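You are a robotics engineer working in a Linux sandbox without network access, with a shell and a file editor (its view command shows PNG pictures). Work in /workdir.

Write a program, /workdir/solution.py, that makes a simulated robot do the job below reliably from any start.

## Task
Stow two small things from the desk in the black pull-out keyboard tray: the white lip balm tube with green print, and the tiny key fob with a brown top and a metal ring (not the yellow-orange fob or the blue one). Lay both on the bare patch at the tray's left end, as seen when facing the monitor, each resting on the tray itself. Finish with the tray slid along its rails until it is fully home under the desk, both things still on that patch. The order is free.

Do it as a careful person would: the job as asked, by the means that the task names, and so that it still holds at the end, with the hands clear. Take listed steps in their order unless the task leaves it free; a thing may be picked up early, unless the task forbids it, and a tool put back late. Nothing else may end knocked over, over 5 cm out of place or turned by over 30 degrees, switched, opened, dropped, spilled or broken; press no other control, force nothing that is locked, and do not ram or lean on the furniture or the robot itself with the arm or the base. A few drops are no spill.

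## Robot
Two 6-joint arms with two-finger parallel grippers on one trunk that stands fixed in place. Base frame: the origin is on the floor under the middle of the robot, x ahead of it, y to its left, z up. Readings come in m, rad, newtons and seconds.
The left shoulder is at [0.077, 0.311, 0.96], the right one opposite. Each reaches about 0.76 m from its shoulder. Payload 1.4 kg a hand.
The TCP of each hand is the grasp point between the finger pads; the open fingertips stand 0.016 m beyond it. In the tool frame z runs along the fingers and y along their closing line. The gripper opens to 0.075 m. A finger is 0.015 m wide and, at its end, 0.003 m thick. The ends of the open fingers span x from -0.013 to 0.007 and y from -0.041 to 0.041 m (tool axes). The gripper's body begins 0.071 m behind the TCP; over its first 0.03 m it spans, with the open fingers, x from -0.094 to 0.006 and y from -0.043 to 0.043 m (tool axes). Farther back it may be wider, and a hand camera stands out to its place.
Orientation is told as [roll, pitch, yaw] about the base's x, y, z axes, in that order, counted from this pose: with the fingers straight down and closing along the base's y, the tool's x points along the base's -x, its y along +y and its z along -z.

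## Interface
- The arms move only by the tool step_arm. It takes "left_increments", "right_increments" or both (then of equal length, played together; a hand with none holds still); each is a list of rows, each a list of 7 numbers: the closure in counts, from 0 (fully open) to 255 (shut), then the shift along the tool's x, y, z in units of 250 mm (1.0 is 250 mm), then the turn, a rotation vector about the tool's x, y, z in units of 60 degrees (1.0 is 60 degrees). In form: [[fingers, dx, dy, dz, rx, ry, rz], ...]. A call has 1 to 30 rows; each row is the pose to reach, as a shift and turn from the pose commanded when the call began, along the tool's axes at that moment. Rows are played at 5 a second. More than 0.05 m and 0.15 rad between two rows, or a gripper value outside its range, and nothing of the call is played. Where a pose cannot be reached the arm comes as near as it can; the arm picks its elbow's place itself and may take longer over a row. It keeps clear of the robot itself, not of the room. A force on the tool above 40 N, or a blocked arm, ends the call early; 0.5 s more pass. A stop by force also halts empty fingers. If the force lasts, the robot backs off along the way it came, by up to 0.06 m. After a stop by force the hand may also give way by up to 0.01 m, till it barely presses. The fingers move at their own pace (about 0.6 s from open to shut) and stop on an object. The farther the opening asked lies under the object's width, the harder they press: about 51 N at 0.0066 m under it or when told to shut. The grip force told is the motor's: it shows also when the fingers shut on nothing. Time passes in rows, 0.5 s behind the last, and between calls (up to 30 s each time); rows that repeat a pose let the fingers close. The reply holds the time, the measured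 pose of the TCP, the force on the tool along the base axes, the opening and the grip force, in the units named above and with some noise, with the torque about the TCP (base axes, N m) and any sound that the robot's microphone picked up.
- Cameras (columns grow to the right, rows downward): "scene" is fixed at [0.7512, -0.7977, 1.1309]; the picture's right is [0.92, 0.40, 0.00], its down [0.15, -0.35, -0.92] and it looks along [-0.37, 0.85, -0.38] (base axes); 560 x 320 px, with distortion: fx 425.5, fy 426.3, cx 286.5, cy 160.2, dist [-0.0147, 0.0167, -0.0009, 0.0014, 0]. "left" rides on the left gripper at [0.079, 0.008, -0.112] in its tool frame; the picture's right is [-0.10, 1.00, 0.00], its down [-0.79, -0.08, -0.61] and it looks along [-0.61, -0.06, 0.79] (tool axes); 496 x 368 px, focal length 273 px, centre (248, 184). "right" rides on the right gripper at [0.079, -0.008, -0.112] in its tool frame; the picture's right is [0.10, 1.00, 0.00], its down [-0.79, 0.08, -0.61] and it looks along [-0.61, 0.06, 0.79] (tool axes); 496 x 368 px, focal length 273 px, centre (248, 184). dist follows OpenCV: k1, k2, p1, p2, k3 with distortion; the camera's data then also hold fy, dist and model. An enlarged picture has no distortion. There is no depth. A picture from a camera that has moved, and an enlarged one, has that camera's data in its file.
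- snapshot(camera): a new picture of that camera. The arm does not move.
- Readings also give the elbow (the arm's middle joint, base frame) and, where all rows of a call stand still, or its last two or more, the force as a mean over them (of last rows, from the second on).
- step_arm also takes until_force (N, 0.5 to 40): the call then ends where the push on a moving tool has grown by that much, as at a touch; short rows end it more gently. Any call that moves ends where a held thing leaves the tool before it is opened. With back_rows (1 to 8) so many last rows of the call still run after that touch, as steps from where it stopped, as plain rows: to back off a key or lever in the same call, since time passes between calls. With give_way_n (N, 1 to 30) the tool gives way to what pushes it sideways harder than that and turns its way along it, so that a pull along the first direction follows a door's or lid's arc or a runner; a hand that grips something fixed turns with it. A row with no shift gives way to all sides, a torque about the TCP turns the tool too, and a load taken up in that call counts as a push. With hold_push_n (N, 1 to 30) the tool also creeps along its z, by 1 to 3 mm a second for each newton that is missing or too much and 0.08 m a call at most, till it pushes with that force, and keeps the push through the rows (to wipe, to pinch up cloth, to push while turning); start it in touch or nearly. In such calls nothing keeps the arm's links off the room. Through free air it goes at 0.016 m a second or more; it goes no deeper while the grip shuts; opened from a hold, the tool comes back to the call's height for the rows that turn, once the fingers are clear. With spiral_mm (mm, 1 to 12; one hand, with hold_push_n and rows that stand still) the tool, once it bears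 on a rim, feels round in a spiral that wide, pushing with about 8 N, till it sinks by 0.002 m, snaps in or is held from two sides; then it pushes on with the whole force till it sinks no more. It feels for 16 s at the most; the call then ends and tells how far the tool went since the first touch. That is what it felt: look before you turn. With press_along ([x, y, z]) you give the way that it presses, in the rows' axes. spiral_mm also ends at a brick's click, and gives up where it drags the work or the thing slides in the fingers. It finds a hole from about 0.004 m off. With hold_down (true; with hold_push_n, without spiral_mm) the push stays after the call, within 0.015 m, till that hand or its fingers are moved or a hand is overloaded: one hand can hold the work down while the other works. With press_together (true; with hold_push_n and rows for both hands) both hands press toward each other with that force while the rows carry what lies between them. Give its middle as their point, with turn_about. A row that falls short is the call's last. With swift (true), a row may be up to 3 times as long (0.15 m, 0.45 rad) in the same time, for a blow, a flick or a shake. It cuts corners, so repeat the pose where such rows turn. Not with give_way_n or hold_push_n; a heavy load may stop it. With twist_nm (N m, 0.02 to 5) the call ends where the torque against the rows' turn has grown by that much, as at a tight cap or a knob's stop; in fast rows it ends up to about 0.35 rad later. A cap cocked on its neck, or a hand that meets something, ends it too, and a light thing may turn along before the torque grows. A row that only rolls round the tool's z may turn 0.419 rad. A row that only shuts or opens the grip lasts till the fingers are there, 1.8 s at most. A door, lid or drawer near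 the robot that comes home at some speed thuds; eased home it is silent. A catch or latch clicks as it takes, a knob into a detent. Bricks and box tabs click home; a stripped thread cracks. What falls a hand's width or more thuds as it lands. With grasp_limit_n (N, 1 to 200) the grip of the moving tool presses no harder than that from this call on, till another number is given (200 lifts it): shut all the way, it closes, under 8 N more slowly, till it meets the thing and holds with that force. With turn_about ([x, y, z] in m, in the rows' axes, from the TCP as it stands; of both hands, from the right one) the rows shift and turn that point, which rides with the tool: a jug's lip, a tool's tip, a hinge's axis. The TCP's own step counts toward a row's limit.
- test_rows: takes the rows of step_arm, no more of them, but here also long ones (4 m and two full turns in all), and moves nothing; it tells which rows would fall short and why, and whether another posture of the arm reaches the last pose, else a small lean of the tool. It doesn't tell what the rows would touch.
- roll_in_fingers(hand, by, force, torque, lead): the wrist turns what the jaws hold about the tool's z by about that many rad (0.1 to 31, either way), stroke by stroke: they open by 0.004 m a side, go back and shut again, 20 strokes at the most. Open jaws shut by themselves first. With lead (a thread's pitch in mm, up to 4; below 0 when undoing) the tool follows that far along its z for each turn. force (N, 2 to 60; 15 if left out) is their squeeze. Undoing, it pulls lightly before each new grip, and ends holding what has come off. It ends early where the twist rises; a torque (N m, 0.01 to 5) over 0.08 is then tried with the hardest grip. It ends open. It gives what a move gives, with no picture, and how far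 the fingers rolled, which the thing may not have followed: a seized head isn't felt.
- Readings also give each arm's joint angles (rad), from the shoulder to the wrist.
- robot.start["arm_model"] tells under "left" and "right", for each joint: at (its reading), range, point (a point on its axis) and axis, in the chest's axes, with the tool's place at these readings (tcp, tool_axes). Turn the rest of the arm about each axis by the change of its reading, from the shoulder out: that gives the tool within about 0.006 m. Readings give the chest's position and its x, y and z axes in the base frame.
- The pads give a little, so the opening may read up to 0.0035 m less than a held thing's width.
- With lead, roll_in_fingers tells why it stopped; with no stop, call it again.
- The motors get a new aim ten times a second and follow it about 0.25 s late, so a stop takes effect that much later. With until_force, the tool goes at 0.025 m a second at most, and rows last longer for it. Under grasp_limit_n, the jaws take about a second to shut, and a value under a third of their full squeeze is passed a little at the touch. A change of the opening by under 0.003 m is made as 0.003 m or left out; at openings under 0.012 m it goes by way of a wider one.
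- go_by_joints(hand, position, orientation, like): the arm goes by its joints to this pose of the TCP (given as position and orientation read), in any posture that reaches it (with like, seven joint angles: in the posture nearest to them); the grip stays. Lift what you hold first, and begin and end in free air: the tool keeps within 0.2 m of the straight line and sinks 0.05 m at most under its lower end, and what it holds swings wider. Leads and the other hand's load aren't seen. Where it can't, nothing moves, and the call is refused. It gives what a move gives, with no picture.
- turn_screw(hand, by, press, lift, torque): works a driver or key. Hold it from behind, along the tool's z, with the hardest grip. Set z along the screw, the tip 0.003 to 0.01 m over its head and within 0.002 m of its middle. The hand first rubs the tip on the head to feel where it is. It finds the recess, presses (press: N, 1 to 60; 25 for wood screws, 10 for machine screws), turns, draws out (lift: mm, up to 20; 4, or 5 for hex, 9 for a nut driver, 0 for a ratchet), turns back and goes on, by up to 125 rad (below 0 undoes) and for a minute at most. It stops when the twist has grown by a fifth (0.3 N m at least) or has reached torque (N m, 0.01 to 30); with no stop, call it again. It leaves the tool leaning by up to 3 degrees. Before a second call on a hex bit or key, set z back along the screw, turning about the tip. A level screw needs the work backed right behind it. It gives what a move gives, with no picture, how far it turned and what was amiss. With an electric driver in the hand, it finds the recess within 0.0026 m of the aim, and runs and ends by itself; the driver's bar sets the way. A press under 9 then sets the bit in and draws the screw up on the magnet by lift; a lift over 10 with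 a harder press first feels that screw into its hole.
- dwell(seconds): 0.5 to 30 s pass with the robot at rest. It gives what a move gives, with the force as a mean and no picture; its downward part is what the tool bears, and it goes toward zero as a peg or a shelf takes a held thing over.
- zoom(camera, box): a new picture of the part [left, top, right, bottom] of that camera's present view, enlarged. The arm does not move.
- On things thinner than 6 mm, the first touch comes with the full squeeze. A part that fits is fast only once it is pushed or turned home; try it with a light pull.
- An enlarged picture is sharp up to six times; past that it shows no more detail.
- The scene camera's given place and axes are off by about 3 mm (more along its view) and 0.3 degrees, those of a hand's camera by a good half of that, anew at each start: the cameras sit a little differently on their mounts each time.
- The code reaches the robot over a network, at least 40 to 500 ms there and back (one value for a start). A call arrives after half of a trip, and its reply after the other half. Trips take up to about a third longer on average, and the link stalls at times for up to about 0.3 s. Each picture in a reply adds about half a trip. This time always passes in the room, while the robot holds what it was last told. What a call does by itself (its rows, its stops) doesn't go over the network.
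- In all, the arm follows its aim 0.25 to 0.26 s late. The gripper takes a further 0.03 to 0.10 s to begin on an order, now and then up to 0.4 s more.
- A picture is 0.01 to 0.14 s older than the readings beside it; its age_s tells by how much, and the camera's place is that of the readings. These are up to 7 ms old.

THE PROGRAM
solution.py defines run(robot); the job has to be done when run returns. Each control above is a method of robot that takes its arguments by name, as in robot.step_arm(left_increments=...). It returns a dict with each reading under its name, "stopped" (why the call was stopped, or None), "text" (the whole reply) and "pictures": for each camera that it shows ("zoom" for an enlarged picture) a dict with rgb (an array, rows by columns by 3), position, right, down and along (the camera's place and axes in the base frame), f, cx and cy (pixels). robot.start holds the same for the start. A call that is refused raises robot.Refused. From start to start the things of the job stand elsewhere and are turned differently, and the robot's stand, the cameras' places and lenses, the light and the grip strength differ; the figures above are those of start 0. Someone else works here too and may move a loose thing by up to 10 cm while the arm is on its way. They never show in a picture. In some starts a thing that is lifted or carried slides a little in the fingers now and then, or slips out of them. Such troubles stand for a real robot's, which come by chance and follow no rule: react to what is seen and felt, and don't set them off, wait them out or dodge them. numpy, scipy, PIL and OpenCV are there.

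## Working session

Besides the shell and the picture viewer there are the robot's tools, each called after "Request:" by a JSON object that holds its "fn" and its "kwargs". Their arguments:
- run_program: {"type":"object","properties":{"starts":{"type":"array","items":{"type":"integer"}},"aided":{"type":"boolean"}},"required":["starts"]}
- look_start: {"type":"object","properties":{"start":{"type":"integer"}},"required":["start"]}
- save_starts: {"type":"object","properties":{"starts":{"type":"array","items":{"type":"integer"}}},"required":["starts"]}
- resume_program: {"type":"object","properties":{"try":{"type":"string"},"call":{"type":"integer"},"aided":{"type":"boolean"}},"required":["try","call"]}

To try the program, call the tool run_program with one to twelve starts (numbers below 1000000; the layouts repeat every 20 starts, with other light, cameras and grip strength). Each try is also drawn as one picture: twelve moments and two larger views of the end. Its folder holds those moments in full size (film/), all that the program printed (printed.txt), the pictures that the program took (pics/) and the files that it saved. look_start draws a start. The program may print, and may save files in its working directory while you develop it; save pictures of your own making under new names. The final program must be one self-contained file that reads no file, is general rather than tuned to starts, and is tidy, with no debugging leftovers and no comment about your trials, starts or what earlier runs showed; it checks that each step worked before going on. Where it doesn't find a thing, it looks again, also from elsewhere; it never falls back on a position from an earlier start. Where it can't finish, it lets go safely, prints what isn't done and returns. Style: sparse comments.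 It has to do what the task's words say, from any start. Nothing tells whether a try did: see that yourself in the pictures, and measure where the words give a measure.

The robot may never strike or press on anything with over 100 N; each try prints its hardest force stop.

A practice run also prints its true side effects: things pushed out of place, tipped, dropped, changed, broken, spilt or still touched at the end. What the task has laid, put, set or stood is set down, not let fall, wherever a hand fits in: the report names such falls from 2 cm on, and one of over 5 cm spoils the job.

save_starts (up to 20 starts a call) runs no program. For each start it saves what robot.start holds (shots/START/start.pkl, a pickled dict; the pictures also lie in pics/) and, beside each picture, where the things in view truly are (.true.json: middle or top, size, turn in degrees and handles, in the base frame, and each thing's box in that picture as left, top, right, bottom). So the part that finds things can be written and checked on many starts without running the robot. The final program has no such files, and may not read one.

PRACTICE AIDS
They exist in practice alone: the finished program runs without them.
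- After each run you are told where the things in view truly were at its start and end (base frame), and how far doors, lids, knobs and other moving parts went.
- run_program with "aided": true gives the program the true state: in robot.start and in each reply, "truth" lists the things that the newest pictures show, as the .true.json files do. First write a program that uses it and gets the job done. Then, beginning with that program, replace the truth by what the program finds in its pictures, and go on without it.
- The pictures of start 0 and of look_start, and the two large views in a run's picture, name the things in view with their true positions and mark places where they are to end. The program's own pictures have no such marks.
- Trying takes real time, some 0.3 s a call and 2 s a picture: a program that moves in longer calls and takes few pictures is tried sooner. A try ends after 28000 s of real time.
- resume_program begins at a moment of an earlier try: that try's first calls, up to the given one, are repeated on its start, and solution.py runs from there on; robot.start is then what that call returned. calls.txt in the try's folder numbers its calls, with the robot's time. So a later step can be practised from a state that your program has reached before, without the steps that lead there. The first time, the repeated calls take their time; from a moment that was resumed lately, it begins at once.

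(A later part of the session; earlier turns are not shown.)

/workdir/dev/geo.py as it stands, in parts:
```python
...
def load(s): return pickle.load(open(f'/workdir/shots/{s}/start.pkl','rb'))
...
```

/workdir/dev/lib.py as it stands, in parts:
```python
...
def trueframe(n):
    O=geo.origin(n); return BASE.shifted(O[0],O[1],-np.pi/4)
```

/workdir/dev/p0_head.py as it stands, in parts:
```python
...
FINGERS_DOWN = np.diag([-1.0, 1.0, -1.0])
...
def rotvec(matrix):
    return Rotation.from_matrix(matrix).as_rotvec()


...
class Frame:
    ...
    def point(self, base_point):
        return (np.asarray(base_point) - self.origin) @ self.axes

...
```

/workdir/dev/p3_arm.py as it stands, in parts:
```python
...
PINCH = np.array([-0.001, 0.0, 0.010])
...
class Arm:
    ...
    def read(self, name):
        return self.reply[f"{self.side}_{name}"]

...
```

```bash
cd /workdir/dev; cat p4_job.py wrap.py lib.py build.sh mont.py
```

```text
# ---------------------------------------------------------------- the job

DESK_AREA = (DESK_LEFT - 0.04, 0.2, DESK_FRONT - 0.035, 0.55)
TRAY_AREA = (TRAY_LEFT - 0.03, 0.2, TRAY_FRONT - 0.03, 0.16)
DESK_LOOKOUTS = [(-0.2, 0.04, 0.85), (-0.32, 0.12, 0.85), (-0.1, 0.13, 0.85), (-0.22, 0.22, 0.85), (-0.33, 0.02, 0.83)]
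TRAY_LOOKOUTS = [(-0.03, -0.105, 0.635), (-0.04, -0.13, 0.68), (0.0, -0.04, 0.68)]
LOW_OVER_DESK = (DESK_LEFT + 0.04, -0.02, DESK_FRONT + 0.03, 0.3, DESK_TOP + 0.06, DESK_TOP + 0.09)
CARRY_HEIGHT = DESK_TOP + 0.05
GRIP_FORCE = 20


def gaps(points, others):
    """Least distance, seen from above, from each set of points to the others."""
    return np.linalg.norm(points[..., None, :2] - others[:, :2], axis=-1).min((-1, -2))


def finger_marks(positions, rotations, opening):
    tips = np.array([(x, side * (opening / 2 + 0.003), 0.0) for x in (-0.008, 0.006) for side in (-1, 1)])
    return positions[..., None, :] + tips @ rotations.transpose(0, 2, 1)


def patch_margin(points):
    return (PATCH - np.abs(points[..., :2])).min((-1, -2))


class Job:
    def __init__(self, robot):
        self.robot = robot
        self.left, self.right = Arm(robot, "left", BASE), Arm(robot, "right", BASE)
        self.things = [Fob(), Balm()]
        self.seen = {}
        self.laid = {}  # for each thing that was set down on the patch, the pose to see it from
        self.holding = False
        self.tray_home = False

    def do(self):
        self.locate_desk()
        self.locate_tray()
        for _ in range(12):
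            thing = next((t for t in self.things if t not in self.laid), None)
            if thing:
                self.stow(thing)
            elif all(self.check(t) for t in reversed(self.things)):
                break
        else:
            raise Trouble("too many tries")
        self.rest_left()
        self.close_tray()

    # ------------------------------------------------------------ looking

    def locate_desk(self):
        frame = find_desk(self.robot.start["pictures"]["scene"])
        if frame is None:
            raise Trouble("the desk wasn't found")
        self.left.frame = self.right.frame = frame
        if not self.right.travel(self.right.from_base(np.array([0.25, -0.4, 0.98]), FINGERS_DOWN)):
            raise Trouble("the right hand couldn't make room")

    def look_from(self, place, heading, pitch):
        pose = self.left.near(place, tool(heading, pitch))
        return self.left.look() if pose and self.left.travel(pose) else None

    def locate_tray(self):
        """Tie the frame to the tray as the left hand sees it from close by."""
        for place in 2 * TRAY_LOOKOUTS[:2]:
            view = self.look_from(place, 90, 5)
            shift = view and find_tray(view)
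            if shift is not None:
                self.left.frame = self.right.frame = self.left.frame.shifted(*shift)
                if np.linalg.norm(shift) < 0.03:
                    return
        raise Trouble("the tray wasn't found")

    def spot(self, thing, view):
        found = [thing.find(view, DESK_TOP, DESK_AREA), thing.find(view, TRAY_TOP, TRAY_AREA)] if view else []
        seen = max(filter(None, found), key=lambda seen: seen.score, default=None)
        if seen:
            self.seen[thing] = seen
        return seen

    def glance(self, thing):
        return self.spot(thing, self.left.look(self.seen[thing].middle)) or self.spot(thing, self.left.look())

    def search(self, thing):
        lookouts = [(place, 70, 15) for place in DESK_LOOKOUTS] + [(place, 90, 5) for place in TRAY_LOOKOUTS]
        if thing in self.seen:
            last = self.seen.pop(thing)
            lookouts.sort(key=lambda lookout: np.linalg.norm(lookout[0] - last.middle - [-0.02, -0.08, 0.12]))
        for lookout in lookouts:
            view = self.look_from(*lookout)
            for other in self.things:
                if other not in self.seen:
                    self.spot(other, view)
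            if thing in self.seen:
                return self.seen[thing]
        raise Trouble(f"the {thing.name} wasn't found")

    def check(self, thing):
        """Look whether a thing that was set down lies on the patch; if not, it has to be stowed again."""
        seen = self.left.travel(self.laid[thing]) and self.glance(thing)
        if not (seen and seen.in_tray and patch_margin(seen.place(thing.FOOT)) > 0.002):
            del self.laid[thing]
        return thing in self.laid

    # ------------------------------------------------------------ picking up

    def neighbour(self, thing, in_tray):
        """The other thing's footprint, if it lies on this surface."""
        other = next(t for t in self.things if t is not thing)
        seen = self.seen.get(other)
        return seen.place(other.FOOT) if seen and seen.in_tray == in_tray else np.full((1, 3), 9.0)

    def plan_grasp(self, thing, seen):
        flips, slews, pitches, rolls = combinations([0, 180], [-15, 0, 15], np.arange(-8, 45, 4), np.arange(-25, 26, 5))
        rotations = tool(np.degrees(seen.angle) + flips + slews, pitches, rolls)
        position = seen.middle
        crowding = np.maximum(0.008 - gaps(finger_marks(position, rotations, AJAR), self.neighbour(thing, seen.in_tray)), 0)
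        turning = np.linalg.norm(rotvec(rotations @ self.left.pose[1].T), axis=1)
        cost = 0.6 * np.abs(pitches - thing.PITCH) + 1.5 * np.abs(rolls) + 1.5 * np.abs(slews) + 3 * turning + 1000 * crowding
        return self.left.choose(position, rotations, cost, rises=(0.025, 0.06))

    def hover(self, thing, seen):
        """Bring the fingers just over the thing, looking anew at each stage. Returns where it lies."""
        height = 0.08
        for _ in range(6):
            grasp = self.plan_grasp(thing, seen)
            if not grasp or not self.left.travel((grasp[0] + height * UP, grasp[1])):
                return None
            before, seen = seen, self.glance(thing)
            if not seen:
                return None
            moved = np.linalg.norm(seen.xy - before.xy)
            if height < 0.05 and moved < 0.015 and abs(wrap(seen.angle - before.angle, np.pi)) < 0.25:
                return seen
            height = 0.04 if moved < 0.05 else 0.08
        return None

    def straddle(self, thing, seen):
        """Set the fingertips down on either side of the thing. Returns where it lies."""
        arm = self.left
        grasp = self.plan_grasp(thing, seen)
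        if not grasp or not arm.settle((grasp[0] + 0.025 * UP, grasp[1]), 0.003):
            return None
        position, rot = grasp
        for _ in range(3):
            if not (arm.settle((position + 0.007 * UP, rot)) and arm.touch_down(position[2] - 0.012)):
                return None
            pinch = arm.pose[0]
            level = np.clip(pinch[2] - PINCH_HEIGHT, seen.level - 0.008, seen.level + 0.008)
            between_fingers = thing.find(arm.look(pinch), level, (pinch[[0, 0, 1, 1]] + [-0.04, 0.04, -0.04, 0.04]))
            if not between_fingers:
                return None
            position = between_fingers.middle
            along, across, _ = np.abs((position - pinch) @ spin(between_fingers.angle))
            if along < thing.SLACK and across < 0.006:
                return between_fingers
            if max(along, across) > 0.016:
                return None
            arm.shift(0.012 * UP)
        return None

    def grips(self):
        return 0.009 < self.left.width < 0.023

    def pick(self, thing):
        """Returns the thing's axes in the tool's frame and how far its middle lies along its x from the pinch, or None."""
        arm = self.left
        arm.set_opening(AJAR)
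        seen = self.hover(thing, self.search(thing))
        seen = seen and self.straddle(thing, seen)
        if seen:
            pinch, rot = arm.pose
            held = rot.T @ spin(seen.angle), (seen.middle - pinch) @ spin(seen.angle)[:, 0]
            arm.set_opening(SHUT, grasp_limit_n=GRIP_FORCE)
            self.holding = self.grips()
            if self.holding:
                return held
        self.let_go()
        return None

    # ------------------------------------------------------------ setting down

    def plan_place(self, thing, held, offset):
        headings, pitches, rolls, spots = combinations(
            np.arange(-30, 121, 10), np.arange(0, 41, 4), np.arange(-12, 29, 4), np.arange(len(thing.SPOTS)))
        rotations = tool(headings, pitches, rolls)
        axes = rotations @ held
        foot = (thing.FOOT + [offset, 0.0, 0.0]) @ spin(np.arctan2(axes[:, 1, 0], axes[:, 0, 0])).transpose(0, 2, 1)
        middles = (foot.min(1) + foot.max(1))[:, :2] / 2
        positions = np.column_stack([thing.SPOTS[spots] - middles, np.full(len(foot), TRAY_TOP + PINCH_HEIGHT)])
        foot = foot + positions[:, None]
        to_come = [Sighting(*t.SPOTS[0], np.pi / 2, TRAY_TOP, 0.0).place(t.FOOT) for t in self.things if t is not thing and t not in self.laid]
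        gap = np.minimum(gaps(foot, np.vstack([self.neighbour(thing, True)] + to_come)),
                         gaps(finger_marks(positions, rotations, AJAR), self.neighbour(thing, True)) + 0.004)
        cost = (thing.awkwardness(axes) + 0.4 * np.abs(rolls)
                + 1200 * np.maximum(0.022 - gap, 0) + 800 * np.maximum(0.022 - patch_margin(foot), 0))
        return self.left.choose(positions, rotations, cost, rises=(0.04, 0.07, 0.1, 0.17))

    def carry(self, place):
        """Stay low over the desk, and never over the floor beside the tray."""
        arm = self.left
        position, rot = arm.pose
        if position[2] > DESK_TOP - 0.03:
            if not (arm.settle((np.append(position[:2], CARRY_HEIGHT), rot), 0.008) and self.grips()):
                return False
            edge = arm.near((-0.015, DESK_FRONT + 0.03, CARRY_HEIGHT + 0.008), place[1])
            if not (edge and arm.travel(edge, LOW_OVER_DESK) and arm.move((np.append(place[0][:2], CARRY_HEIGHT), place[1]))):
                return False
        elif not (arm.settle((position + 0.025 * UP, rot), 0.008) and arm.move((place[0] + 0.035 * UP, place[1]))):
            return False
        return arm.move((place[0] + 0.025 * UP, place[1])) and arm.settle((place[0] + 0.007 * UP, place[1])) and self.grips()

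    def let_go(self):
        """Set down what is held, part the fingers slowly and lift them straight up."""
        arm = self.left
        if self.holding and self.grips():
            arm.lower(DESK_TOP if arm.pose[0][1] > DESK_FRONT and arm.pose[0][2] > DESK_TOP - 0.03 else TRAY_TOP)
        self.holding = False
        if arm.opening < AJAR:
            arm.set_opening(AJAR, rows=6)
        arm.shift(0.05 * UP)

    def stow(self, thing):
        held = self.pick(thing)
        if held is None:
            return
        place = self.plan_place(thing, *held)
        if place and self.carry(place) and self.left.touch_down(place[0][2] - 0.012) and self.grips():
            self.holding = False
            self.let_go()
            self.laid[thing] = self.left.aim
            self.seen[thing] = Sighting(*place[0][:2], 0.0, TRAY_TOP, 0.0)
            self.check(thing)
        else:
            self.let_go()

    def rest_left(self):
        if not self.left.travel((np.array([-0.3, 0.05, 0.88]), tool(70, 10))):
            raise Trouble("the left hand couldn't make room")

    # ------------------------------------------------------------ the tray

    def plan_push(self):
        """The pose of the shut fingers for each y on the way; they level out to pass under the desk."""
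        def pose(x, first, last, y):
            share = np.clip((y - TRAY_FACE) / (TRAY_TRAVEL - 0.02), 0, 1)
            return np.stack(np.broadcast_arrays(x, y - 0.006, TRAY_TOP - 0.012), -1), tool(90, first + share * (last - first))

        options = combinations(np.arange(0.02, 0.21, 0.02), [40, 48, 56], np.arange(72, 88, 3))
        ys = np.linspace(TRAY_FACE - 0.05, TRAY_FACE + TRAY_TRAVEL + 0.015, 8)
        room = np.min([self.right.clearance(*pose(*options, y), room=WITHOUT_TRAY) for y in ys], 0)
        best = np.argmax(np.minimum(room, 0.03) - 0.01 * np.abs(options[0] - 0.06) - 1e-5 * np.abs(options[1] - 48))
        if room[best] < 0.008:
            raise Trouble("the tray is out of reach")
        return lambda y: pose(*(values[best] for values in options), y)

    def close_tray(self):
        arm = self.right
        pose = self.plan_push()
        aimed = TRAY_FACE - 0.04
        start, rot = pose(aimed)
        arm.set_opening(SHUT, grasp_limit_n=GRIP_FORCE)
        if not (arm.travel((start + 0.1 * UP, rot), (-0.05, 0.3, -0.35, -0.05, 0.7, 1.0)) and arm.move((start, rot)) and arm.settle((start, rot))):
            raise Trouble("the right hand didn't get to the tray's front")
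        home = TRAY_FACE + TRAY_TRAVEL
        places, pushes = [arm.pose[0][1] + 0.006], [0.0]
        while len(places) < 80:
            step = 0.03 if TRAY_FACE + 0.01 < places[-1] < home - 0.06 else 0.01 if places[-1] < home - 0.025 else 0.004
            (old, old_rot), (new, new_rot) = pose(aimed), pose(aimed + step)
            position, rot = arm.aim
            aimed += step
            if not arm.move((position + new - old, new_rot @ old_rot.T @ rot), 1.3 * step):
                break
            places.append(arm.pose[0][1] + 0.006)
            pushes.append(-arm.force[1])
            if len(places) > 3 and places[-1] - places[-3] < 0.002 and places[-1] > home - 0.02 and pushes[-1] > pushes[-3] + 3:
                self.tray_home = True
                break
            if np.linalg.norm(arm.force) > 36 or places[-1] > home + 0.03:
                break
        arm.move(pose(places[-1] - 0.03), 0.06)
        arm.move(pose(min(places[-1] - 0.05, TRAY_FACE + 0.06)))
        if not self.tray_home:
            raise Trouble(f"the tray stopped {home - places[-1]:.3f} m short of home")


def run(robot):
    job = Job(robot)
    try:
        job.do()
        print("Done: the key fob and the lip balm lie on the patch, and the tray is home.")
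    except (Trouble, robot.Refused) as trouble:
        if job.holding:
            job.let_go()
        undone = [f"the {t.name} isn't stowed" for t in job.things if t not in job.laid]
        print(f"Not done ({trouble}): " + ", ".join(undone + ["the tray isn't home"]) + ".")


# ---- development logging
import pickle, time, traceback
np.set_printoptions(precision=4, suppress=True, linewidth=200)
_LOG = []
_S = {}
def _truth(name):
    t = _S.get("truth") or []
    if isinstance(t, dict): t = t.get("things", [])
    f = _S["job"].left.frame
    out = None
    for x in t:
        if x["name"] == name and "centre" in x:
            out = [f.point(x["centre"]), x.get("yaw"), x.get("tilt"), x.get("now")]
    return out
def _t():
    fb, f, b, c = (_truth(n) for n in ("brown key fob's button", "brown key fob", "lip balm", "lip balm cap"))
    s = ""
    if f: s += f" |fob {fb[0] if fb else f[0]} yaw {(f[1]-45+180)%360-180:.0f} tilt {f[2]}" + (f" btn {fb[3]}" if fb and abs(fb[3])>0.0005 else "")
    if b and c: s += f" |balm {b[0]*0.74+c[0]*0.26} yaw {np.degrees(np.arctan2(*(b[0]-c[0])[1::-1])):.0f} tilt {b[2]}"
    return s
def _ang(rot):
    h, p, r = Rotation.from_matrix(rot @ FINGERS_DOWN).as_euler("ZYX", degrees=True)
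    return f"({h:.0f},{-p:.0f},{-r:.0f})"
def _fmt(v):
    if isinstance(v, Sighting): return f"S({v.x:.4f} {v.y:.4f} {np.degrees(wrap(v.angle)):.0f} lv{v.level:.4f} sc{v.score:.2f})"
    if isinstance(v, tuple) and len(v) == 2 and getattr(v[1], "shape", 0) == (3, 3): return f"{v[0]}{_ang(v[1])}"
    if isinstance(v, Thing): return v.name
    if isinstance(v, View): return "view"
    if isinstance(v, np.ndarray) and v.ndim > 1: return "arr"
    return str(v)[:80]
class _Proxy:
    def __init__(s, robot):
        s.r, s.start, s.Refused, s.n = robot, robot.start, robot.Refused, 0
        _S["truth"] = robot.start.get("truth"); _LOG.append(("start", {}, robot.start, None))
    def __getattr__(s, name):
        def call(**kw):
            r = getattr(s.r, name)(**kw); s.n += 1; _S["n"] = s.n
            if r.get("truth"): _S["truth"] = r["truth"]
            _S["clock"] = r.get("clock", _S.get("clock"))
            f = _S["job"].left.frame
            _LOG.append((name, kw, r, (f.origin, f.axes)))
            extra = [l for l in r["text"].split("\n") if l.startswith(("heard", "stopped")) or "short" in l or "reach" in l]
            if extra: print("   !!", s.n, extra)
            return r
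        return call
def _spy(cls, name, state=False, truth=False):
    f = getattr(cls, name)
    def g(self, *a, **k):
        t = time.process_time(); r = f(self, *a, **k); t = time.process_time() - t
        arm = self if isinstance(self, Arm) else None
        st = f" @{_fmt(arm.pose)} d{np.round((arm.aim[0]-arm.pose[0])*1000)} F{np.round(arm.force)} w{arm.width}" if state else ""
        print(f"[{_S.get('n',0)} t{_S.get('clock',0)}] {name}({', '.join(_fmt(x) for x in a[:2] if not isinstance(x, np.ndarray) or x.size<4)}) -> {_fmt(r)}{st}{_t() if truth else ''}" + (f" cpu{t:.1f}" if t > 1 else ""))
        return r
    setattr(cls, name, g)
for _n in ("travel", "settle", "touch_down", "set_opening"): _spy(Arm, _n, True, _n in ("touch_down", "set_opening"))
for _n in ("spot", "check", "straddle", "let_go"): _spy(Job, _n, truth=True)
for _n in ("plan_place", "carry", "locate_tray", "hover"): _spy(Job, _n)
_find_tray = find_tray
def find_tray(view):
    r = _find_tray(view)
    print("find_tray", r, match(view, greyness(view.rgb), CORNER_PATTERN, TRAY_TOP, (TRAY_LEFT, TRAY_FRONT), np.radians(np.arange(-8, 9)), 0.06, 0.001))
    return r
_init = Job.__init__
def _i(self, robot): _S["job"] = self; _init(self, robot)
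Job.__init__ = _i
_move = Arm.move
def _m(self, *a, **k):
    r = _move(self, *a, **k)
    if self.side == "right" and self.pose[0][2] < 0.6:
        t = _truth("keyboard tray")
        print(f"  push [{_S['n']}] @{_fmt(self.pose)} d{np.round((self.aim[0]-self.pose[0])*1000)} F{np.round(self.force)} tray {t[3] if t else None}")
    return r
Arm.move = _m
_run = run
def run(robot):
    try:
        import contextlib, io
        buf = io.StringIO()
        try:
            with contextlib.redirect_stdout(buf):
                _run(_Proxy(robot))
        finally:
            open("trace.txt", "w").write(buf.getvalue())
            print("\n".join([l for l in buf.getvalue().split("\n") if l.startswith(("   !!", "Done", "Not done")) or "-> False" in l or ("-> None" in l and "let_go" not in l and "locate_" not in l)][-12:])[-1500:])
        for x in (robot.start.get("truth") or []):
            if "top" in x and x["name"] == "keyboard tray": print("true origin in final frame", _S["job"].left.frame.point(x["top"]))
    except Exception:
        traceback.print_exc(); print(traceback.format_exc())
    finally:
        pickle.dump(_LOG, open("log.pkl", "wb"))
import sys; sys.path.insert(0,'/workdir/dev')
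import glob
for _f in sorted(glob.glob('/workdir/dev/p[0-4]_*.py')): exec(compile(open(_f).read(),_f,'exec'))
import geo
np.set_printoptions(precision=4,suppress=True,linewidth=160)
class Fake:
    class Refused(Exception): pass
    def __init__(s,n): s.start=geo.load(n)
def trueframe(n):
    O=geo.origin(n); return BASE.shifted(O[0],O[1],-np.pi/4)
#!/bin/bash
cd /workdir/dev
if [ "$1" = final ]; then cat p0_head.py p1_furniture.py p2_things.py p3_arm.py p4_job.py > ../solution.py
else cat p0_head.py p1_furniture.py p2_things.py p3_arm.py p4_job.py wrap.py > ../solution.py; fi
python -m py_compile ../solution.py && wc -l ../solution.py
import sys,cv2,numpy as np,glob
out=sys.argv[1]; cols=int(sys.argv[2]); sc=float(sys.argv[3]); fs=sys.argv[4:]
ims=[cv2.imread(f) for f in fs]
H=max(i.shape[0] for i in ims);W=max(i.shape[1] for i in ims)
t=[]
for f,i in zip(fs,ims):
    c=np.zeros((H,W,3),np.uint8); c[:i.shape[0],:i.shape[1]]=i
    c=cv2.resize(c,None,fx=sc,fy=sc,interpolation=cv2.INTER_AREA if sc<1 else cv2.INTER_CUBIC)
    cv2.putText(c,'/'.join(f.split('/')[-3::2])[-30:],(3,12),0,0.4,(0,255,255),1); t.append(c)
while len(t)%cols: t.append(t[0]*0)
cv2.imwrite(out,np.vstack([np.hstack(t[i:i+cols]) for i in range(0,len(t),cols)]))
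```

```bash
cd /workdir; ls; ls runs; cat dev/geo.py; ls runs/007_start0 runs/007_start0/pics | head -60; cat runs/006_start4/trace.txt | cut -c1-260 | head -120
```

```text
__pycache__
dev
pics
runs
shots
solution.py
start0
v
002_start4
003_start14
004_start4
006_start4
007_start0
007_start1
007_start11
007_start16
007_start19
007_start2
007_start3
007_start5
import numpy as np, cv2, pickle, json
U=np.array([1,-1,0])/2**.5; V=np.array([1,1,0])/2**.5; Z=np.array([0,0,1.])
def load(s): return pickle.load(open(f'/workdir/shots/{s}/start.pkl','rb'))
def things(s,c='scene'):
    return {t['name']+('_top' if 'top' in t else ''):t for t in json.load(open(f'/workdir/shots/{s}/pics/000_{c}.true.json'))['things']}
def origin(s):
    p=np.array(things(s)['keyboard tray_top']['top']); p[2]=0; return p
def proj(c,P):
    d=np.asarray(P,float)-c['position']; z=d@c['along']; x=d@c['right']/z; y=d@c['down']/z
    if 'dist' in c:
        k1,k2,p1,p2,k3=c['dist']; r=x*x+y*y; g=1+k1*r+k2*r*r+k3*r**3
        x,y=x*g+2*p1*x*y+p2*(r+2*x*x), y*g+p1*(r+2*y*y)+2*p2*x*y
    return np.stack([c['cx']+c['f']*x,c['cy']+c.get('fy',c['f'])*y],-1)
def ortho(c,O,z,ur,vr,res):
    u,v=np.meshgrid(np.arange(ur[0],ur[1],res),np.arange(vr[1],vr[0],-res))
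    px=proj(c,O+u[...,None]*U+v[...,None]*V+z*Z).astype(np.float32)-0.5
    return cv2.remap(c['rgb'],px[...,0],px[...,1],cv2.INTER_CUBIC)
def grid(im,ur,vr,res,st=0.05):
    im=im.copy()
    for u in np.arange(np.ceil(ur[0]/st)*st,ur[1],st):
        for v in np.arange(np.ceil(vr[0]/st)*st,vr[1],st):
            cv2.drawMarker(im,(int(round((u-ur[0])/res)),int(round((vr[1]-v)/res))),(255,0,0) if abs(u)+abs(v)>1e-6 else (0,255,0),0,5)
    return im
from scipy.spatial.transform import Rotation as Rot
from scipy.optimize import least_squares
DOWN=np.diag([-1.,1,-1])
def fk(m,q,chest=(0,0,0.96),pts=False):
    R=np.eye(3); t=np.zeros(3); P=[];A=[]
    for a,p,q0,qi in zip(m['axis'],m['point'],m['at'],q):
        a=np.array(a);p=np.array(p); P.append(R@p+t+chest); A.append(R@a)
        Ri=Rot.from_rotvec(a*(qi-q0)).as_matrix()
        t=t+R@(p-Ri@p); R=R@Ri
    out=R@np.array(m['tcp'])+t+chest, R@np.array(m['tool_axes']).T
    return out+(np.array(P),np.array(A)) if pts else out
def ik(m,p,R,q0=None):
    idx=[0,1,3,4,5,6]; rg=np.array(m['range'])[idx]
    def full(x): q=np.zeros(7); q[idx]=x; return q
    def f(x):
        a,b=fk(m,full(x)); return np.r_[a-p,0.2*Rot.from_matrix(b@R.T).as_rotvec()]
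    r=least_squares(f,np.array(m['at'] if q0 is None else q0)[idx],bounds=(rg[:,0],rg[:,1]))
    return full(r.x),np.linalg.norm(r.fun)
def ori(yaw,tilt=0,tdir=0):
    ax=np.array([np.sin(tdir),-np.cos(tdir),0])
    return Rot.from_rotvec(ax*tilt).as_matrix()@Rot.from_euler('z',yaw).as_matrix()@DOWN
def pose(r,h): return np.array(r[h+'_position']), Rot.from_euler('xyz',r[h+'_orientation']).as_matrix()@DOWN
runs/007_start0:
calls.txt
film
film.png
log.pkl
pics
printed.txt
solution.py
trace.txt

runs/007_start0/pics:
000_left.json
000_left.png
000_right.json
000_right.png
000_scene.json
000_scene.png
006_left.json
006_left.png
010_left.json
010_left.png
012_zoom.json
012_zoom.png
015_zoom.json
015_zoom.png
023_zoom.json
023_zoom.png
035_zoom.json
035_zoom.png
058_left.json
058_left.png
061_left.json
061_left.png
063_left.json
063_left.png
068_left.json
068_left.png
071_zoom.json
071_zoom.png
073_zoom.json
073_zoom.png
079_left.json
079_left.png
083_zoom.json
083_zoom.png
085_zoom.json
085_zoom.png
088_zoom.json
088_zoom.png
090_zoom.json
090_zoom.png
093_zoom.json
093_zoom.png
098_left.json
098_left.png
100_zoom.json
100_zoom.png
103_zoom.json
103_zoom.png
105_zoom.jsoncat: runs/006_start4/trace.txt: No such file or directory
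```

View /workdir/start0/pics/000_scene.png

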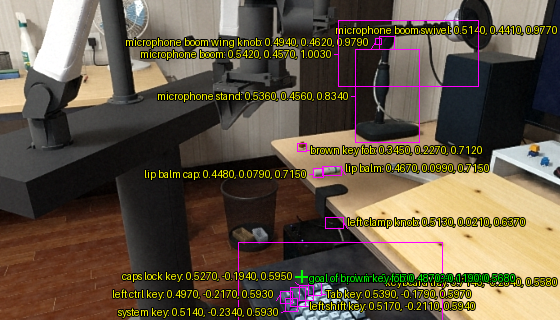

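```bash
cd /workdir; cut -c1-250 runs/007_start1/trace.txt | head -150
```

```text
[1 t4.6] travel([ 0.0987 -0.4245  0.97  ](46,-0,-0)) -> True @[ 0.0988 -0.4236  0.9695](46,-0,0) d[-0. -1.  1.] F[-1.  1.  0.] w0.0749
[2 t9.5] travel([-0.03  -0.105  0.635](90,5,-0)) -> True @[-0.0278 -0.1035  0.6409](90,5,1) d[-2. -1. -6.] F[-5.  1.  2.] w0.0749
find_tray [ 0.012 -0.025] (0.9533065557479858, np.float64(-0.045), np.float64(-0.146), np.float64(0.0))
[3 t9.5] locate_tray() -> None
[4 t10.8] set_opening(0.042) -> True @[-0.0393 -0.079   0.6396](90,5,0) d[-3. -1. -5.] F[-7.  1.  2.] w0.042 |fob [-0.3262  0.2358  0.712 ] yaw -116 tilt 3
[5 t14.5] travel([-0.2   0.04  0.85](70,15,-0)) -> True @[-0.198   0.0385  0.8469](70,15,0) d[-2.  1.  3.] F[ 2. -1.  0.] w0.042
[6 t14.5] spot(key fob, view) -> S(-0.3044 0.2324 -102 lv0.7070 sc0.80) |fob [-0.3107  0.2403  0.72  ] yaw -116 tilt 3 |balm [-0.1701  0.1453  0.715 ] yaw 91 tilt 90
[6 t14.5] spot(lip balm, view) -> S(-0.1638 0.1426 92 lv0.7070 sc0.99) |fob [-0.3107  0.2403  0.72  ] yaw -116 tilt 3 |balm [-0.1701  0.1453  0.715 ] yaw 91 tilt 90
[7 t17.9] travel([-0.3044  0.2324  0.794 ](78,20,0)) -> True @[-0.3072  0.2303  0.7951](78,20,-0) d[ 3.  2. -1.] F[-2. -4.  1.] w0.042
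[8 t17.9] spot(key fob, view) -> S(-0.3102 0.2376 -118 lv0.7070 sc0.94) |fob [-0.3107  0.2403  0.72  ] yaw -116 tilt 3 |balm [-0.1701  0.1453  0.715 ] yaw 91 tilt 90
[9 t19.7] travel([-0.3102  0.2376  0.754 ](62,20,-0)) -> True @[-0.3093  0.2398  0.7578](62,20,-0) d[-1. -2. -4.] F[1. 1. 1.] w0.042
[10 t19.7] spot(key fob, view) -> S(-0.3120 0.2376 -113 lv0.7070 sc0.94) |fob [-0.3107  0.2403  0.72  ] yaw -116 tilt 3 |balm [-0.1701  0.1453  0.715 ] yaw 91 tilt 90
[10 t19.7] hover(key fob, S(-0.3044 0.2324 -102 lv0.7070 sc0.80)) -> S(-0.3120 0.2376 -113 lv0.7070 sc0.94)
[11 t21.2] settle([-0.312   0.2376  0.739 ](67,20,-0), 0.003) -> True @[-0.3108  0.2367  0.7399](66,20,0) d[-2. -1. -5.] F[-0.  1.  2.] w0.042
[12 t22.4] settle([-0.312   0.2376  0.721 ](67,20,-0)) -> True @[-0.312   0.2381  0.7211](67,20,0) d[-2. -2. -5.] F[0. 1. 2.] w0.042
[16 t25.4] touch_down(0.702) -> True @[-0.3124  0.2375  0.7163](67,20,-0) d[-2. -1. -6.] F[-1. -1.  4.] w0.042 |fob [-0.3107  0.2403  0.72  ] yaw -116 tilt 3 |balm [-0.1701  0.1453  0.715 ] yaw 91 tilt 90
[17 t25.4] straddle(key fob, S(-0.3120 0.2376 -113 lv0.7070 sc0.94)) -> S(-0.3127 0.2353 -118 lv0.7093 sc0.93) |fob [-0.3107  0.2403  0.72  ] yaw -116 tilt 3 |balm [-0.1701  0.1453  0.715 ] yaw 91 tilt 90
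[18 t28.5] set_opening(0.0) -> True @[-0.3108  0.2382  0.7161](67,20,0) d[-3. -2. -6.] F[-2. -3.  3.] w0.0143 |fob [-0.3085  0.2396  0.72  ] yaw -113 tilt 3 |balm [-0.1701  0.1453  0.715 ] yaw 91 tilt 90
[18 t28.5] plan_place(key fob) -> [0.0178 0.0083 0.575 ](0,24,-4) cpu1.5
[20 t32.8] settle([-0.3108  0.2382  0.757 ](67,20,0), 0.008) -> True @[-0.3113  0.2388  0.7568](67,20,0) d[3. 4. 6.] F[-1. -1. -2.] w0.0143
[21 t37.4] travel([-0.015  0.108  0.765](0,24,-4), (-0.39, -0.02, 0.108, 0.3, 0.7669999999999999, 0.7969999999999999)) -> True @[-0.015   0.1115  0.7699](1,25,-4) d[ 0. -3. -5.] F[-8. -3.  2.] w0.0143
[24 t43.1] settle([0.0178 0.0083 0.582 ](0,24,-4)) -> True @[0.0187 0.0088 0.5816](-0,24,-4) d[-3. -1. -4.] F[-8.  0.  4.] w0.0143
[24 t43.1] carry([0.0178 0.0083 0.575 ](0,24,-4)) -> True
[27 t45.4] touch_down(0.563) -> True @[0.0208 0.0089 0.5812](-0,24,-4) d[-5. -1. -7.] F[7. 0. 1.] w0.0143 |fob [0.0183 0.0148 0.582 ] yaw -178 tilt 4
[28 t47.8] set_opening(0.042) -> True @[0.0219 0.012  0.5833](0,24,-4) d[-6. -4. -9.] F[ 4.  0. -2.] w0.0423 |fob [0.0183 0.0162 0.581 ] yaw -179 tilt 3
[29 t49.4] let_go() -> None |fob [0.0183 0.0162 0.581 ] yaw -179 tilt 3
[30 t50.2] travel([0.0157 0.0079 0.6244](0,24,-4)) -> True @[0.0124 0.0111 0.6156](0,23,-4) d[ 3. -3.  9.] F[ 7.  1. -3.] w0.0423
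[31 t50.2] spot(key fob, view) -> S(0.0256 0.0079 -180 lv0.5680 sc0.94) |fob [0.0183 0.0162 0.581 ] yaw -179 tilt 3
[31 t50.2] check(key fob) -> True |fob [0.0183 0.0162 0.581 ] yaw -179 tilt 3
[32 t51.2] set_opening(0.042) -> True @[0.0124 0.0111 0.6157](0,23,-4) d[ 3. -3.  9.] F[ 7.  1. -3.] w0.0423 |fob [0.0183 0.0162 0.581 ] yaw -179 tilt 3
[33 t56.1] travel([-0.2   0.04  0.85](70,15,-0)) -> True @[-0.1979  0.0385  0.8475](69,15,0) d[-2.  2.  3.] F[ 6.  1. -1.] w0.0423
[34 t56.1] spot(lip balm, view) -> S(-0.1640 0.1422 91 lv0.7070 sc0.99) |fob [0.0183 0.0162 0.581 ] yaw -179 tilt 3 |balm [-0.1701  0.1453  0.715 ] yaw 91 tilt 90
[35 t58.4] travel([-0.164   0.1422  0.794 ](91,12,-0)) -> True @[-0.1629  0.1418  0.7973](91,12,0) d[-1.  0. -3.] F[-8. -4.  0.] w0.0423
[36 t58.4] spot(lip balm, view) -> S(-0.1663 0.1434 91 lv0.7070 sc1.00) |fob [0.0183 0.0162 0.581 ] yaw -179 tilt 3 |balm [-0.1701  0.1453  0.715 ] yaw 91 tilt 90
[37 t59.9] travel([-0.1663  0.1434  0.754 ](91,12,-0)) -> True @[-0.1625  0.1426  0.759 ](91,13,0) d[-4.  1. -5.] F[-4. -2.  2.] w0.0423
[38 t59.9] spot(lip balm, view) -> S(-0.1671 0.1438 91 lv0.7070 sc1.00) |fob [0.0183 0.0162 0.581 ] yaw -179 tilt 3 |balm [-0.1701  0.1453  0.715 ] yaw 91 tilt 90
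[38 t59.9] hover(lip balm, S(-0.1640 0.1422 91 lv0.7070 sc0.99)) -> S(-0.1671 0.1438 91 lv0.7070 sc1.00)
[39 t61.3] settle([-0.1671  0.1438  0.739 ](91,12,-0), 0.003) -> True @[-0.1676  0.1445  0.7388](91,12,0) d[-3.  0. -5.] F[-2. -2.  2.] w0.0423
[40 t62.5] settle([-0.1671  0.1438  0.721 ](91,12,-0)) -> True @[-0.1664  0.1449  0.7228](91,12,0) d[-4. -1. -7.] F[-0. -1.  2.] w0.0423
[45 t66.3] touch_down(0.702) -> True @[-0.1662  0.1449  0.7152](91,12,0) d[-4. -1. -8.] F[-2. -2.  4.] w0.0423 |fob [0.0183 0.0162 0.581 ] yaw -179 tilt 3 |balm [-0.1701  0.1453  0.715 ] yaw 91 tilt 90
[46 t66.3] straddle(lip balm, S(-0.1671 0.1438 91 lv0.7070 sc1.00)) -> S(-0.1679 0.1433 91 lv0.7082 sc0.99) |fob [0.0183 0.0162 0.581 ] yaw -179 tilt 3 |balm [-0.1701  0.1453  0.715 ] yaw 91 tilt 90
[47 t69.2] set_opening(0.0) -> True @[-0.164   0.1458  0.7149](91,12,1) d[-6. -2. -8.] F[-1. -2.  3.] w0.0154 |fob [0.0183 0.0162 0.581 ] yaw -179 tilt 3 |balm [-0.1643  0.1466  0.715 ] yaw 92 tilt 90
[47 t69.2] plan_place(lip balm) -> [-0.02   -0.0404  0.575 ](90,12,4)
[49 t72.8] settle([-0.164   0.1458  0.757 ](91,12,1), 0.008) -> True @[-0.1634  0.1463  0.7566](91,12,1) d[4. 3. 8.] F[-2. -2. -2.] w0.0154
[50 t75.0] travel([-0.015  0.108  0.765](91,12,9), (-0.39, -0.02, 0.108, 0.3, 0.7669999999999999, 0.7969999999999999)) -> True @[-0.0154  0.112   0.77  ](91,12,9) d[ 0. -4. -5.] F[-13.  -4.   0.] w0.015
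[53 t81.3] settle([-0.02   -0.0404  0.582 ](90,12,4)) -> True @[-0.0194 -0.0411  0.5829](90,12,4) d[-1.  2. -6.] F[-12.   1.   6.] w0.015
[53 t81.3] carry([-0.02   -0.0404  0.575 ](90,12,4)) -> True
[57 t84.4] touch_down(0.563) -> True @[-0.0176 -0.0406  0.579 ](90,12,4) d[-3.  2. -8.] F[-3.  0.  3.] w0.015 |fob [0.0183 0.0162 0.581 ] yaw -179 tilt 3 |balm [-0.0208 -0.0339  0.576 ] yaw 89 tilt 90
[58 t87.0] set_opening(0.042) -> True @[-0.0153 -0.041   0.5822](90,12,4) d[ -5.   2. -11.] F[-4.  0.  1.] w0.042 |fob [0.0183 0.0162 0.581 ] yaw -179 tilt 3 |balm [-0.0189 -0.0344  0.576 ] yaw 88 tilt 90
[59 t88.7] let_go() -> None |fob [0.0183 0.0162 0.581 ] yaw -179 tilt 3 |balm [-0.0189 -0.0344  0.576 ] yaw 88 tilt 90
[60 t89.5] travel([-0.0202 -0.0391  0.6214](90,12,4)) -> True @[-0.025  -0.0399  0.6141](90,12,3) d[5. 1. 7.] F[ 6.  0. -3.] w0.042
[61 t89.5] spot(lip balm, view) -> S(-0.0123 -0.0405 89 lv0.5680 sc0.98) |fob [0.0183 0.0162 0.581 ] yaw -179 tilt 3 |balm [-0.0189 -0.0344  0.576 ] yaw 88 tilt 90
[61 t89.5] check(lip balm) -> True |fob [0.0183 0.0162 0.581 ] yaw -179 tilt 3 |balm [-0.0189 -0.0344  0.576 ] yaw 88 tilt 90
[62 t90.4] travel([-0.0202 -0.0391  0.6214](90,12,4)) -> True @[-0.025  -0.0399  0.6141](90,12,3) d[5. 1. 7.] F[ 7.  1. -4.] w0.042
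[63 t90.4] spot(lip balm, view) -> S(-0.0124 -0.0406 89 lv0.5680 sc0.98) |fob [0.0183 0.0162 0.581 ] yaw -179 tilt 3 |balm [-0.0189 -0.0344  0.576 ] yaw 88 tilt 90
[63 t90.4] check(lip balm) -> True |fob [0.0183 0.0162 0.581 ] yaw -179 tilt 3 |balm [-0.0189 -0.0344  0.576 ] yaw 88 tilt 90
[65 t98.2] travel([0.0157 0.0079 0.6244](0,24,-4)) -> True @[0.0191 0.0068 0.6294](-0,24,-5) d[-3.  1. -5.] F[ 3. -1. -0.] w0.042 cpu1.2
[66 t98.2] spot(key fob, view) -> S(0.0242 0.0111 176 lv0.5680 sc0.94) |fob [0.0183 0.0162 0.581 ] yaw -179 tilt 3 |balm [-0.0189 -0.0344  0.576 ] yaw 88 tilt 90
[66 t98.2] check(key fob) -> True |fob [0.0183 0.0162 0.581 ] yaw -179 tilt 3 |balm [-0.0189 -0.0344  0.576 ] yaw 88 tilt 90 cpu1.2
[67 t103.1] travel([-0.3   0.05  0.88](70,10,-0)) -> True @[-0.299   0.0494  0.8784](69,10,-0) d[-1.  1.  2.] F[ 2.  0. -1.] w0.042
[68 t108.8] set_opening(0.0) -> True @[ 0.0874 -0.3979  0.9704](46,0,0) d[-1. -2. -0.] F[2. 1. 1.] w0.0 |fob [0.0183 0.0162 0.581 ] yaw -179 tilt 3 |balm [-0.0189 -0.0344  0.576 ] yaw 88 tilt 90
[69 t113.3] travel([ 0.06  -0.16   0.656](90,48,-0), (-0.05, 0.3, -0.35, -0.05, 0.7, 1.0)) -> True @[ 0.0611 -0.1621  0.6576](89,47,0) d[-1.  2. -2.] F[ 1. -1.  4.] w0.0
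  push [70] @[ 0.0616 -0.1598  0.5582](90,48,-0) d[-2. -0. -2.] F[0. 0. 3.] tray 0.24
  push [71] @[ 0.0601 -0.1601  0.5559](90,48,0) d[-2. -0. -2.] F[1. 1. 3.] tray 0.24
[71 t116.1] settle([ 0.06  -0.16   0.556](90,48,-0)) -> True @[ 0.0601 -0.1601  0.5559](90,48,0) d[-2. -0. -2.] F[1. 1. 3.] w0.0
  push [72] @[ 0.0598 -0.1488  0.5568](91,49,1) d[-1. -1. -3.] F[ 0. -1.  2.] tray 0.24
  push [73] @[ 0.0587 -0.1405  0.5557](91,49,0) d[-0.  0. -2.] F[ 1. -1.  1.] tray 0.24
  push [74] @[ 0.0582 -0.1304  0.555 ](91,49,0) d[ 0.  0. -1.] F[ 1. -1.  1.] tray 0.24
  push [75] @[ 0.0594 -0.12    0.5544](91,48,0) d[-1. -0. -1.] F[ 0. -1.  1.] tray 0.24
  push [76] @[ 0.0602 -0.1114  0.5556](90,50,0) d[-2.  1. -2.] F[ 1. -2.  4.] tray 0.24
  push [77] @[ 0.0598 -0.1108  0.5534](89,50,-1) d[-1. 11.  0.] F[-0. -6.  5.] tray 0.24
  push [78] @[ 0.0582 -0.1088  0.546 ](88,50,-2) d[ 0. 19.  8.] F[ 1. -7.  8.] tray 0.2399
  push [79] @[ 0.0565 -0.1011  0.535 ](83,50,-4) d[ 2. 41. 19.] F[  1. -17.  15.] tray 0.2354
  push [80] @[ 0.0567 -0.0709  0.5304](83,54,-6) d[ 2. 41. 23.] F[  2. -16.  11.] tray 0.2078
  push [81] @[ 0.0571 -0.0403  0.5254](83,59,-6) d[ 1. 40. 28.] F[ -0. -17.  12.] tray 0.1807
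  push [82] @[ 0.0571 -0.0098  0.5224](82,64,-7) d[ 1. 40. 31.] F[  1. -17.  12.] tray 0.1539
  push [83] @[0.0556 0.0091 0.5018](80,65,-9) d[ 3. 51. 52.] F[  1. -17.   8.] tray 0.1454
  push [84] @[0.055  0.0422 0.499 ](79,71,-11) d[ 3. 48. 55.] F[ -1. -18.   9.] tray 0.1193
  push [85] @[0.0549 0.077  0.5005](79,73,-11) d[ 3. 43. 53.] F[ -2. -19.   8.] tray 0.0869
  push [86] @[0.0548 0.0886 0.5006](80,74,-10) d[ 4. 41. 53.] F[ -2. -19.  10.] tray 0.0758
  push [87] @[0.0542 0.0993 0.5001](80,73,-10) d[ 4. 40. 54.] F[ -6. -24.  17.] tray 0.0645
   !! 88 ['stopped in row 6 (right hand): the force on the tool passed its limit at 40 N (the readings are from after the stop); the commanded pose is now the measured one']
  push [88] @[0.0519 0.1004 0.4934](78,70,-13) d[0. 0. 0.] F[-1. -1.  1.] tray 0.0561
  push [89] @[0.0559 0.0654 0.5516](90,76,-0) d[4. 4. 4.] F[ 0.  3. -5.] tray 0.0561
  push [90] @[ 0.0564 -0.0612  0.5531](90,58,0) d[4. 1. 3.] F[-0.  1. -4.] tray 0.0561
Not done (the tray stopped 0.021 m short of home): the tray isn't home.
```

View /workdir/runs/006_start4/film.png

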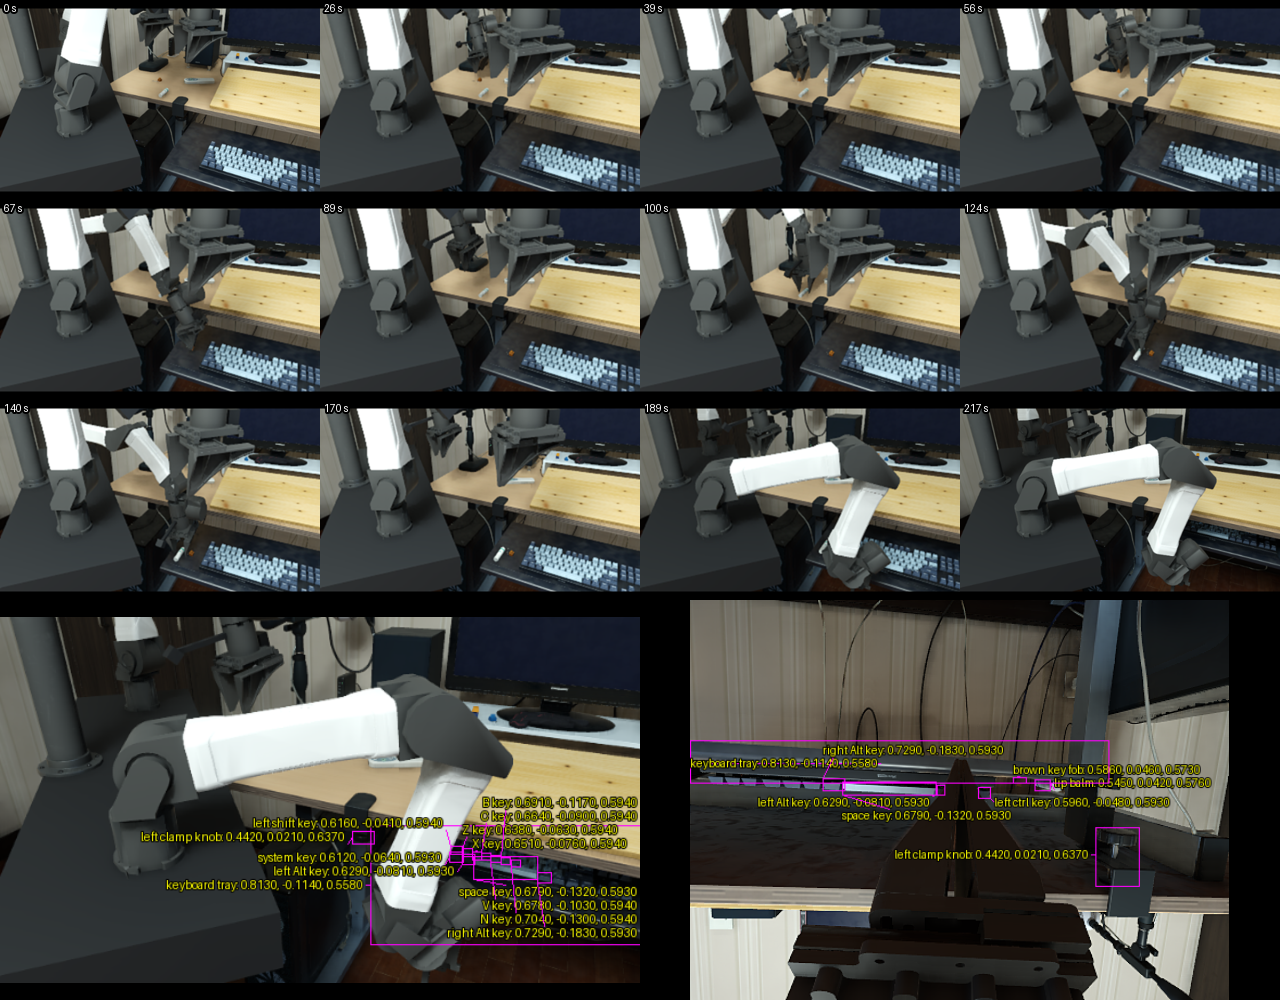

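```bash
cd /workdir; grep -h "heard" runs/00*/trace.txt runs/00*/printed.txt | cut -c1-200 | sort | uniq -c | head; cat > /tmp/a.py <<'E'
exec(open('/workdir/dev/lib.py').read())
import pickle
def T(r,name):
    for x in r.get('truth') or []:
        if x['name']==name and 'centre' in x: return np.array(x['centre'])
for run in ['006_start4','007_start0','007_start1','007_start2','007_start3','007_start5','007_start11','007_start19']:
    n=int(run.split('start')[1]); L=pickle.load(open(f'/workdir/runs/{run}/log.pkl','rb'))
    F=trueframe(n); fs=[l[3] for l in L if l[3]]
    f0=Frame(*fs[0]); f1=Frame(*fs[-1])
    print(run,'scene frame origin in true',F.point(f0.origin)[:2]*1000//1,'final',F.point(f1.origin)[:2]*1000//1, 'yaw',np.degrees(rotvec(F.axes.T@f0.axes)[2]).round(1))
    last=None
    for i,(nm,kw,r,_) in enumerate(L):
        if nm!='step_arm' or 'left_position' not in r: continue
        w=r['left_gripper_width']
        if 0.009<w<0.023:
            tcp=np.array(r['left_position']); rot=Rotation.from_euler('xyz',r['left_orientation']).as_matrix()@FINGERS_DOWN
            p=F.point(tcp+rot@PINCH)
            c=[(k,F.point(T(r,k))) for k in ('brown key fob\'s button','lip balm') if T(r,k) is not None]
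            c=[x for x in c if np.linalg.norm(x[1]-p)<0.045]
            if not c: continue
            k,q=min(c,key=lambda x:np.linalg.norm(x[1]-p))
            if k=='lip balm' and T(r,'lip balm cap') is not None: q=q*.74+F.point(T(r,'lip balm cap'))*.26
            else: q=q-[0,0,0.005]
            nxt=next((l[2]['left_gripper_width'] for l in L[i+1:] if 'left_gripper_width' in l[2]),1)
            if last is None or nxt>0.023:
                h=Rotation.from_matrix(F.axes.T@rot@FINGERS_DOWN).as_euler('ZYX',degrees=True).round()
                print('   ',i,k[:8],'grasp' if last is None else 'place','read',(p*1000).round(),'true-read',((q-p)*1000).round(),h, np.round(r['left_joint angles'],2))
            last=i
        else: last=None
E
python /tmp/a.py
```

```text
      1    !! 109 ['heard: thud']
      1 cmd 0.137 tip 0.0576 0.1262 0.5576 p 73/72 F -2 -16 14 0.0001 None ['heard: thud'] []
006_start4 scene frame origin in true [ 5. -2.] final [-8. -4.] yaw 0.0
    25 brown ke grasp read [-249.  263.  713.] true-read [ 0. -2.  2.] [ 78. -21.  -0.] [0.2  0.67 0.   2.07 0.13 1.82 0.74]
    36 brown ke place read [ 15. -15. 581.] true-read [-3.  0. -3.] [ -0. -32.   0.] [0.9  1.48 0.   1.06 0.04 1.64 0.1 ]
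    57 lip balm grasp read [-176.  141.  714.] true-read [ 1. -9.  1.] [ 91. -12.   1.] [0.52 0.79 0.   1.8  0.52 1.78 1.32]
    72 lip balm place read [-23. -34. 579.] true-read [-1. -8. -3.] [ 90. -12.  -5.] [0.92 1.65 0.   0.6  0.84 1.79 1.7 ]
007_start0 scene frame origin in true [-9.  3.] final [  3. -18.] yaw -0.2
    30 brown ke grasp read [-357.  145.  716.] true-read [-0.  2. -1.] [ 16. -20.  -1.] [ 0.19  0.47  0.    2.49 -0.14  1.44 -0.3 ]
    40 brown ke place read [ 22. -54. 588.] true-read [ -4.  12. -11.] [-20. -37.   0.] [ 0.83  1.73  0.    0.5   0.29  1.39 -0.25]
007_start1 scene frame origin in true [-12.   9.] final [  0. -16.] yaw -0.8
    18 brown ke grasp read [-307.  227.  716.] true-read [ 2.  1. -1.] [ 66. -20.  -0.] [-0.07  0.65  0.    2.11  0.05  1.67  0.29]
    27 brown ke place read [ 22.  -7. 581.] true-read [-2.  6. -4.] [ -1. -24.   4.] [ 0.72  1.64  0.    0.65  0.43  1.61 -0.08]
    47 lip balm grasp read [-161.  133.  715.] true-read [-0.  1.  0.] [ 91. -12.  -1.] [0.32 0.89 0.   1.59 0.56 1.76 1.1 ]
    57 lip balm place read [-18. -56. 579.] true-read [-3.  7. -3.] [ 89. -12.  -4.] [0.77 1.65 0.   0.6  0.82 1.78 1.53]
007_start2 scene frame origin in true [ 7. -6.] final [  0. -14.] yaw -0.2
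    23 brown ke grasp read [-200.  263.  717.] true-read [-8. -2. -2.] [ 32. -21.   0.] [ 0.15  0.64  0.    2.13  0.02  1.55 -0.07]
    32 brown ke place read [ 10. -25. 583.] true-read [-13.  10.  -7.] [ 10. -24.   0.] [0.94 1.38 0.   1.24 0.14 1.7  0.3 ]
    53 lip balm grasp read [-156.  136.  716.] true-read [-3. -3. -1.] [ 90. -12.  -2.] [0.5  0.67 0.   2.02 0.36 1.76 1.28]
    63 lip balm place read [-21. -52. 581.] true-read [-5.  4. -4.] [ 90. -12.  -0.] [0.97 1.48 0.   0.96 0.74 1.78 1.76]
007_start3 scene frame origin in true [7. 4.] final [-3. -9.] yaw -0.5
    22 brown ke grasp read [-322.  233.  714.] true-read [0. 3. 1.] [131. -20.   1.] [-0.07  0.73  0.    1.92  0.46  1.92  1.43]
    33 brown ke place read [ 20.   1. 580.] true-read [-1.  5. -2.] [ -0. -25.   4.] [ 0.7   1.62  0.    0.7   0.39  1.61 -0.08]
    53 lip balm grasp read [-172.  132.  713.] true-read [-1. -0.  2.] [ 89. -12.   1.] [0.31 0.88 0.   1.61 0.57 1.76 1.08]
    65 lip balm place read [-27. -46. 578.] true-read [-2.  1. -1.] [ 89. -12.  -4.] [0.75 1.59 0.   0.73 0.75 1.77 1.51]
007_start5 scene frame origin in true [-10.  12.] final [ 22. -34.] yaw -0.5
    33 brown ke grasp read [-208.  131.  720.] true-read [-9.  6. -5.] [-41. -21.   2.] [ 0.41  0.76  0.    1.84  0.33  1.26 -1.06]
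    46 brown ke place read [ 49. -14. 600.] true-read [-16.  24. -24.] [ -1. -43.   9.] [0.85 1.74 0.   0.49 0.17 1.76 0.04]
007_start11 scene frame origin in true [ 6. -1.] final [  4. -18.] yaw 0.0
    20 brown ke grasp read [-310.  267.  712.] true-read [ 3. -1.  3.] [25.  8.  1.] [-0.17  0.97  0.    1.5   0.79  1.65 -0.51]
    36 brown ke place read [ 11.   0. 577.] true-read [-6.  9.  1.] [-20.  -5.  12.] [ 0.76  1.68  0.    0.56  0.75  1.74 -0.38]
    57 lip balm grasp read [-157.  139.  715.] true-read [-2. -6.  0.] [ 94. -12.  -1.] [0.25 0.78 0.   1.82 0.44 1.75 1.09]
    67 lip balm place read [-19. -58. 580.] true-read [-6.  5. -3.] [ 90. -12.  -0.] [0.78 1.44 0.   1.05 0.64 1.78 1.56]
007_start19 scene frame origin in true [ 1. -4.] final [  6. -17.] yaw 0.3
    30 brown ke grasp read [-340.  175.  717.] true-read [-3.  1. -2.] [ 89. -21.  -1.] [ 0.29  0.39  0.    2.61 -0.06  1.87  1.03]
    41 brown ke place read [ 43. -19. 587.] true-read [ -8.  16. -11.] [  0. -34.  -0.] [0.9  1.56 0.   0.86 0.14 1.64 0.1 ]
```

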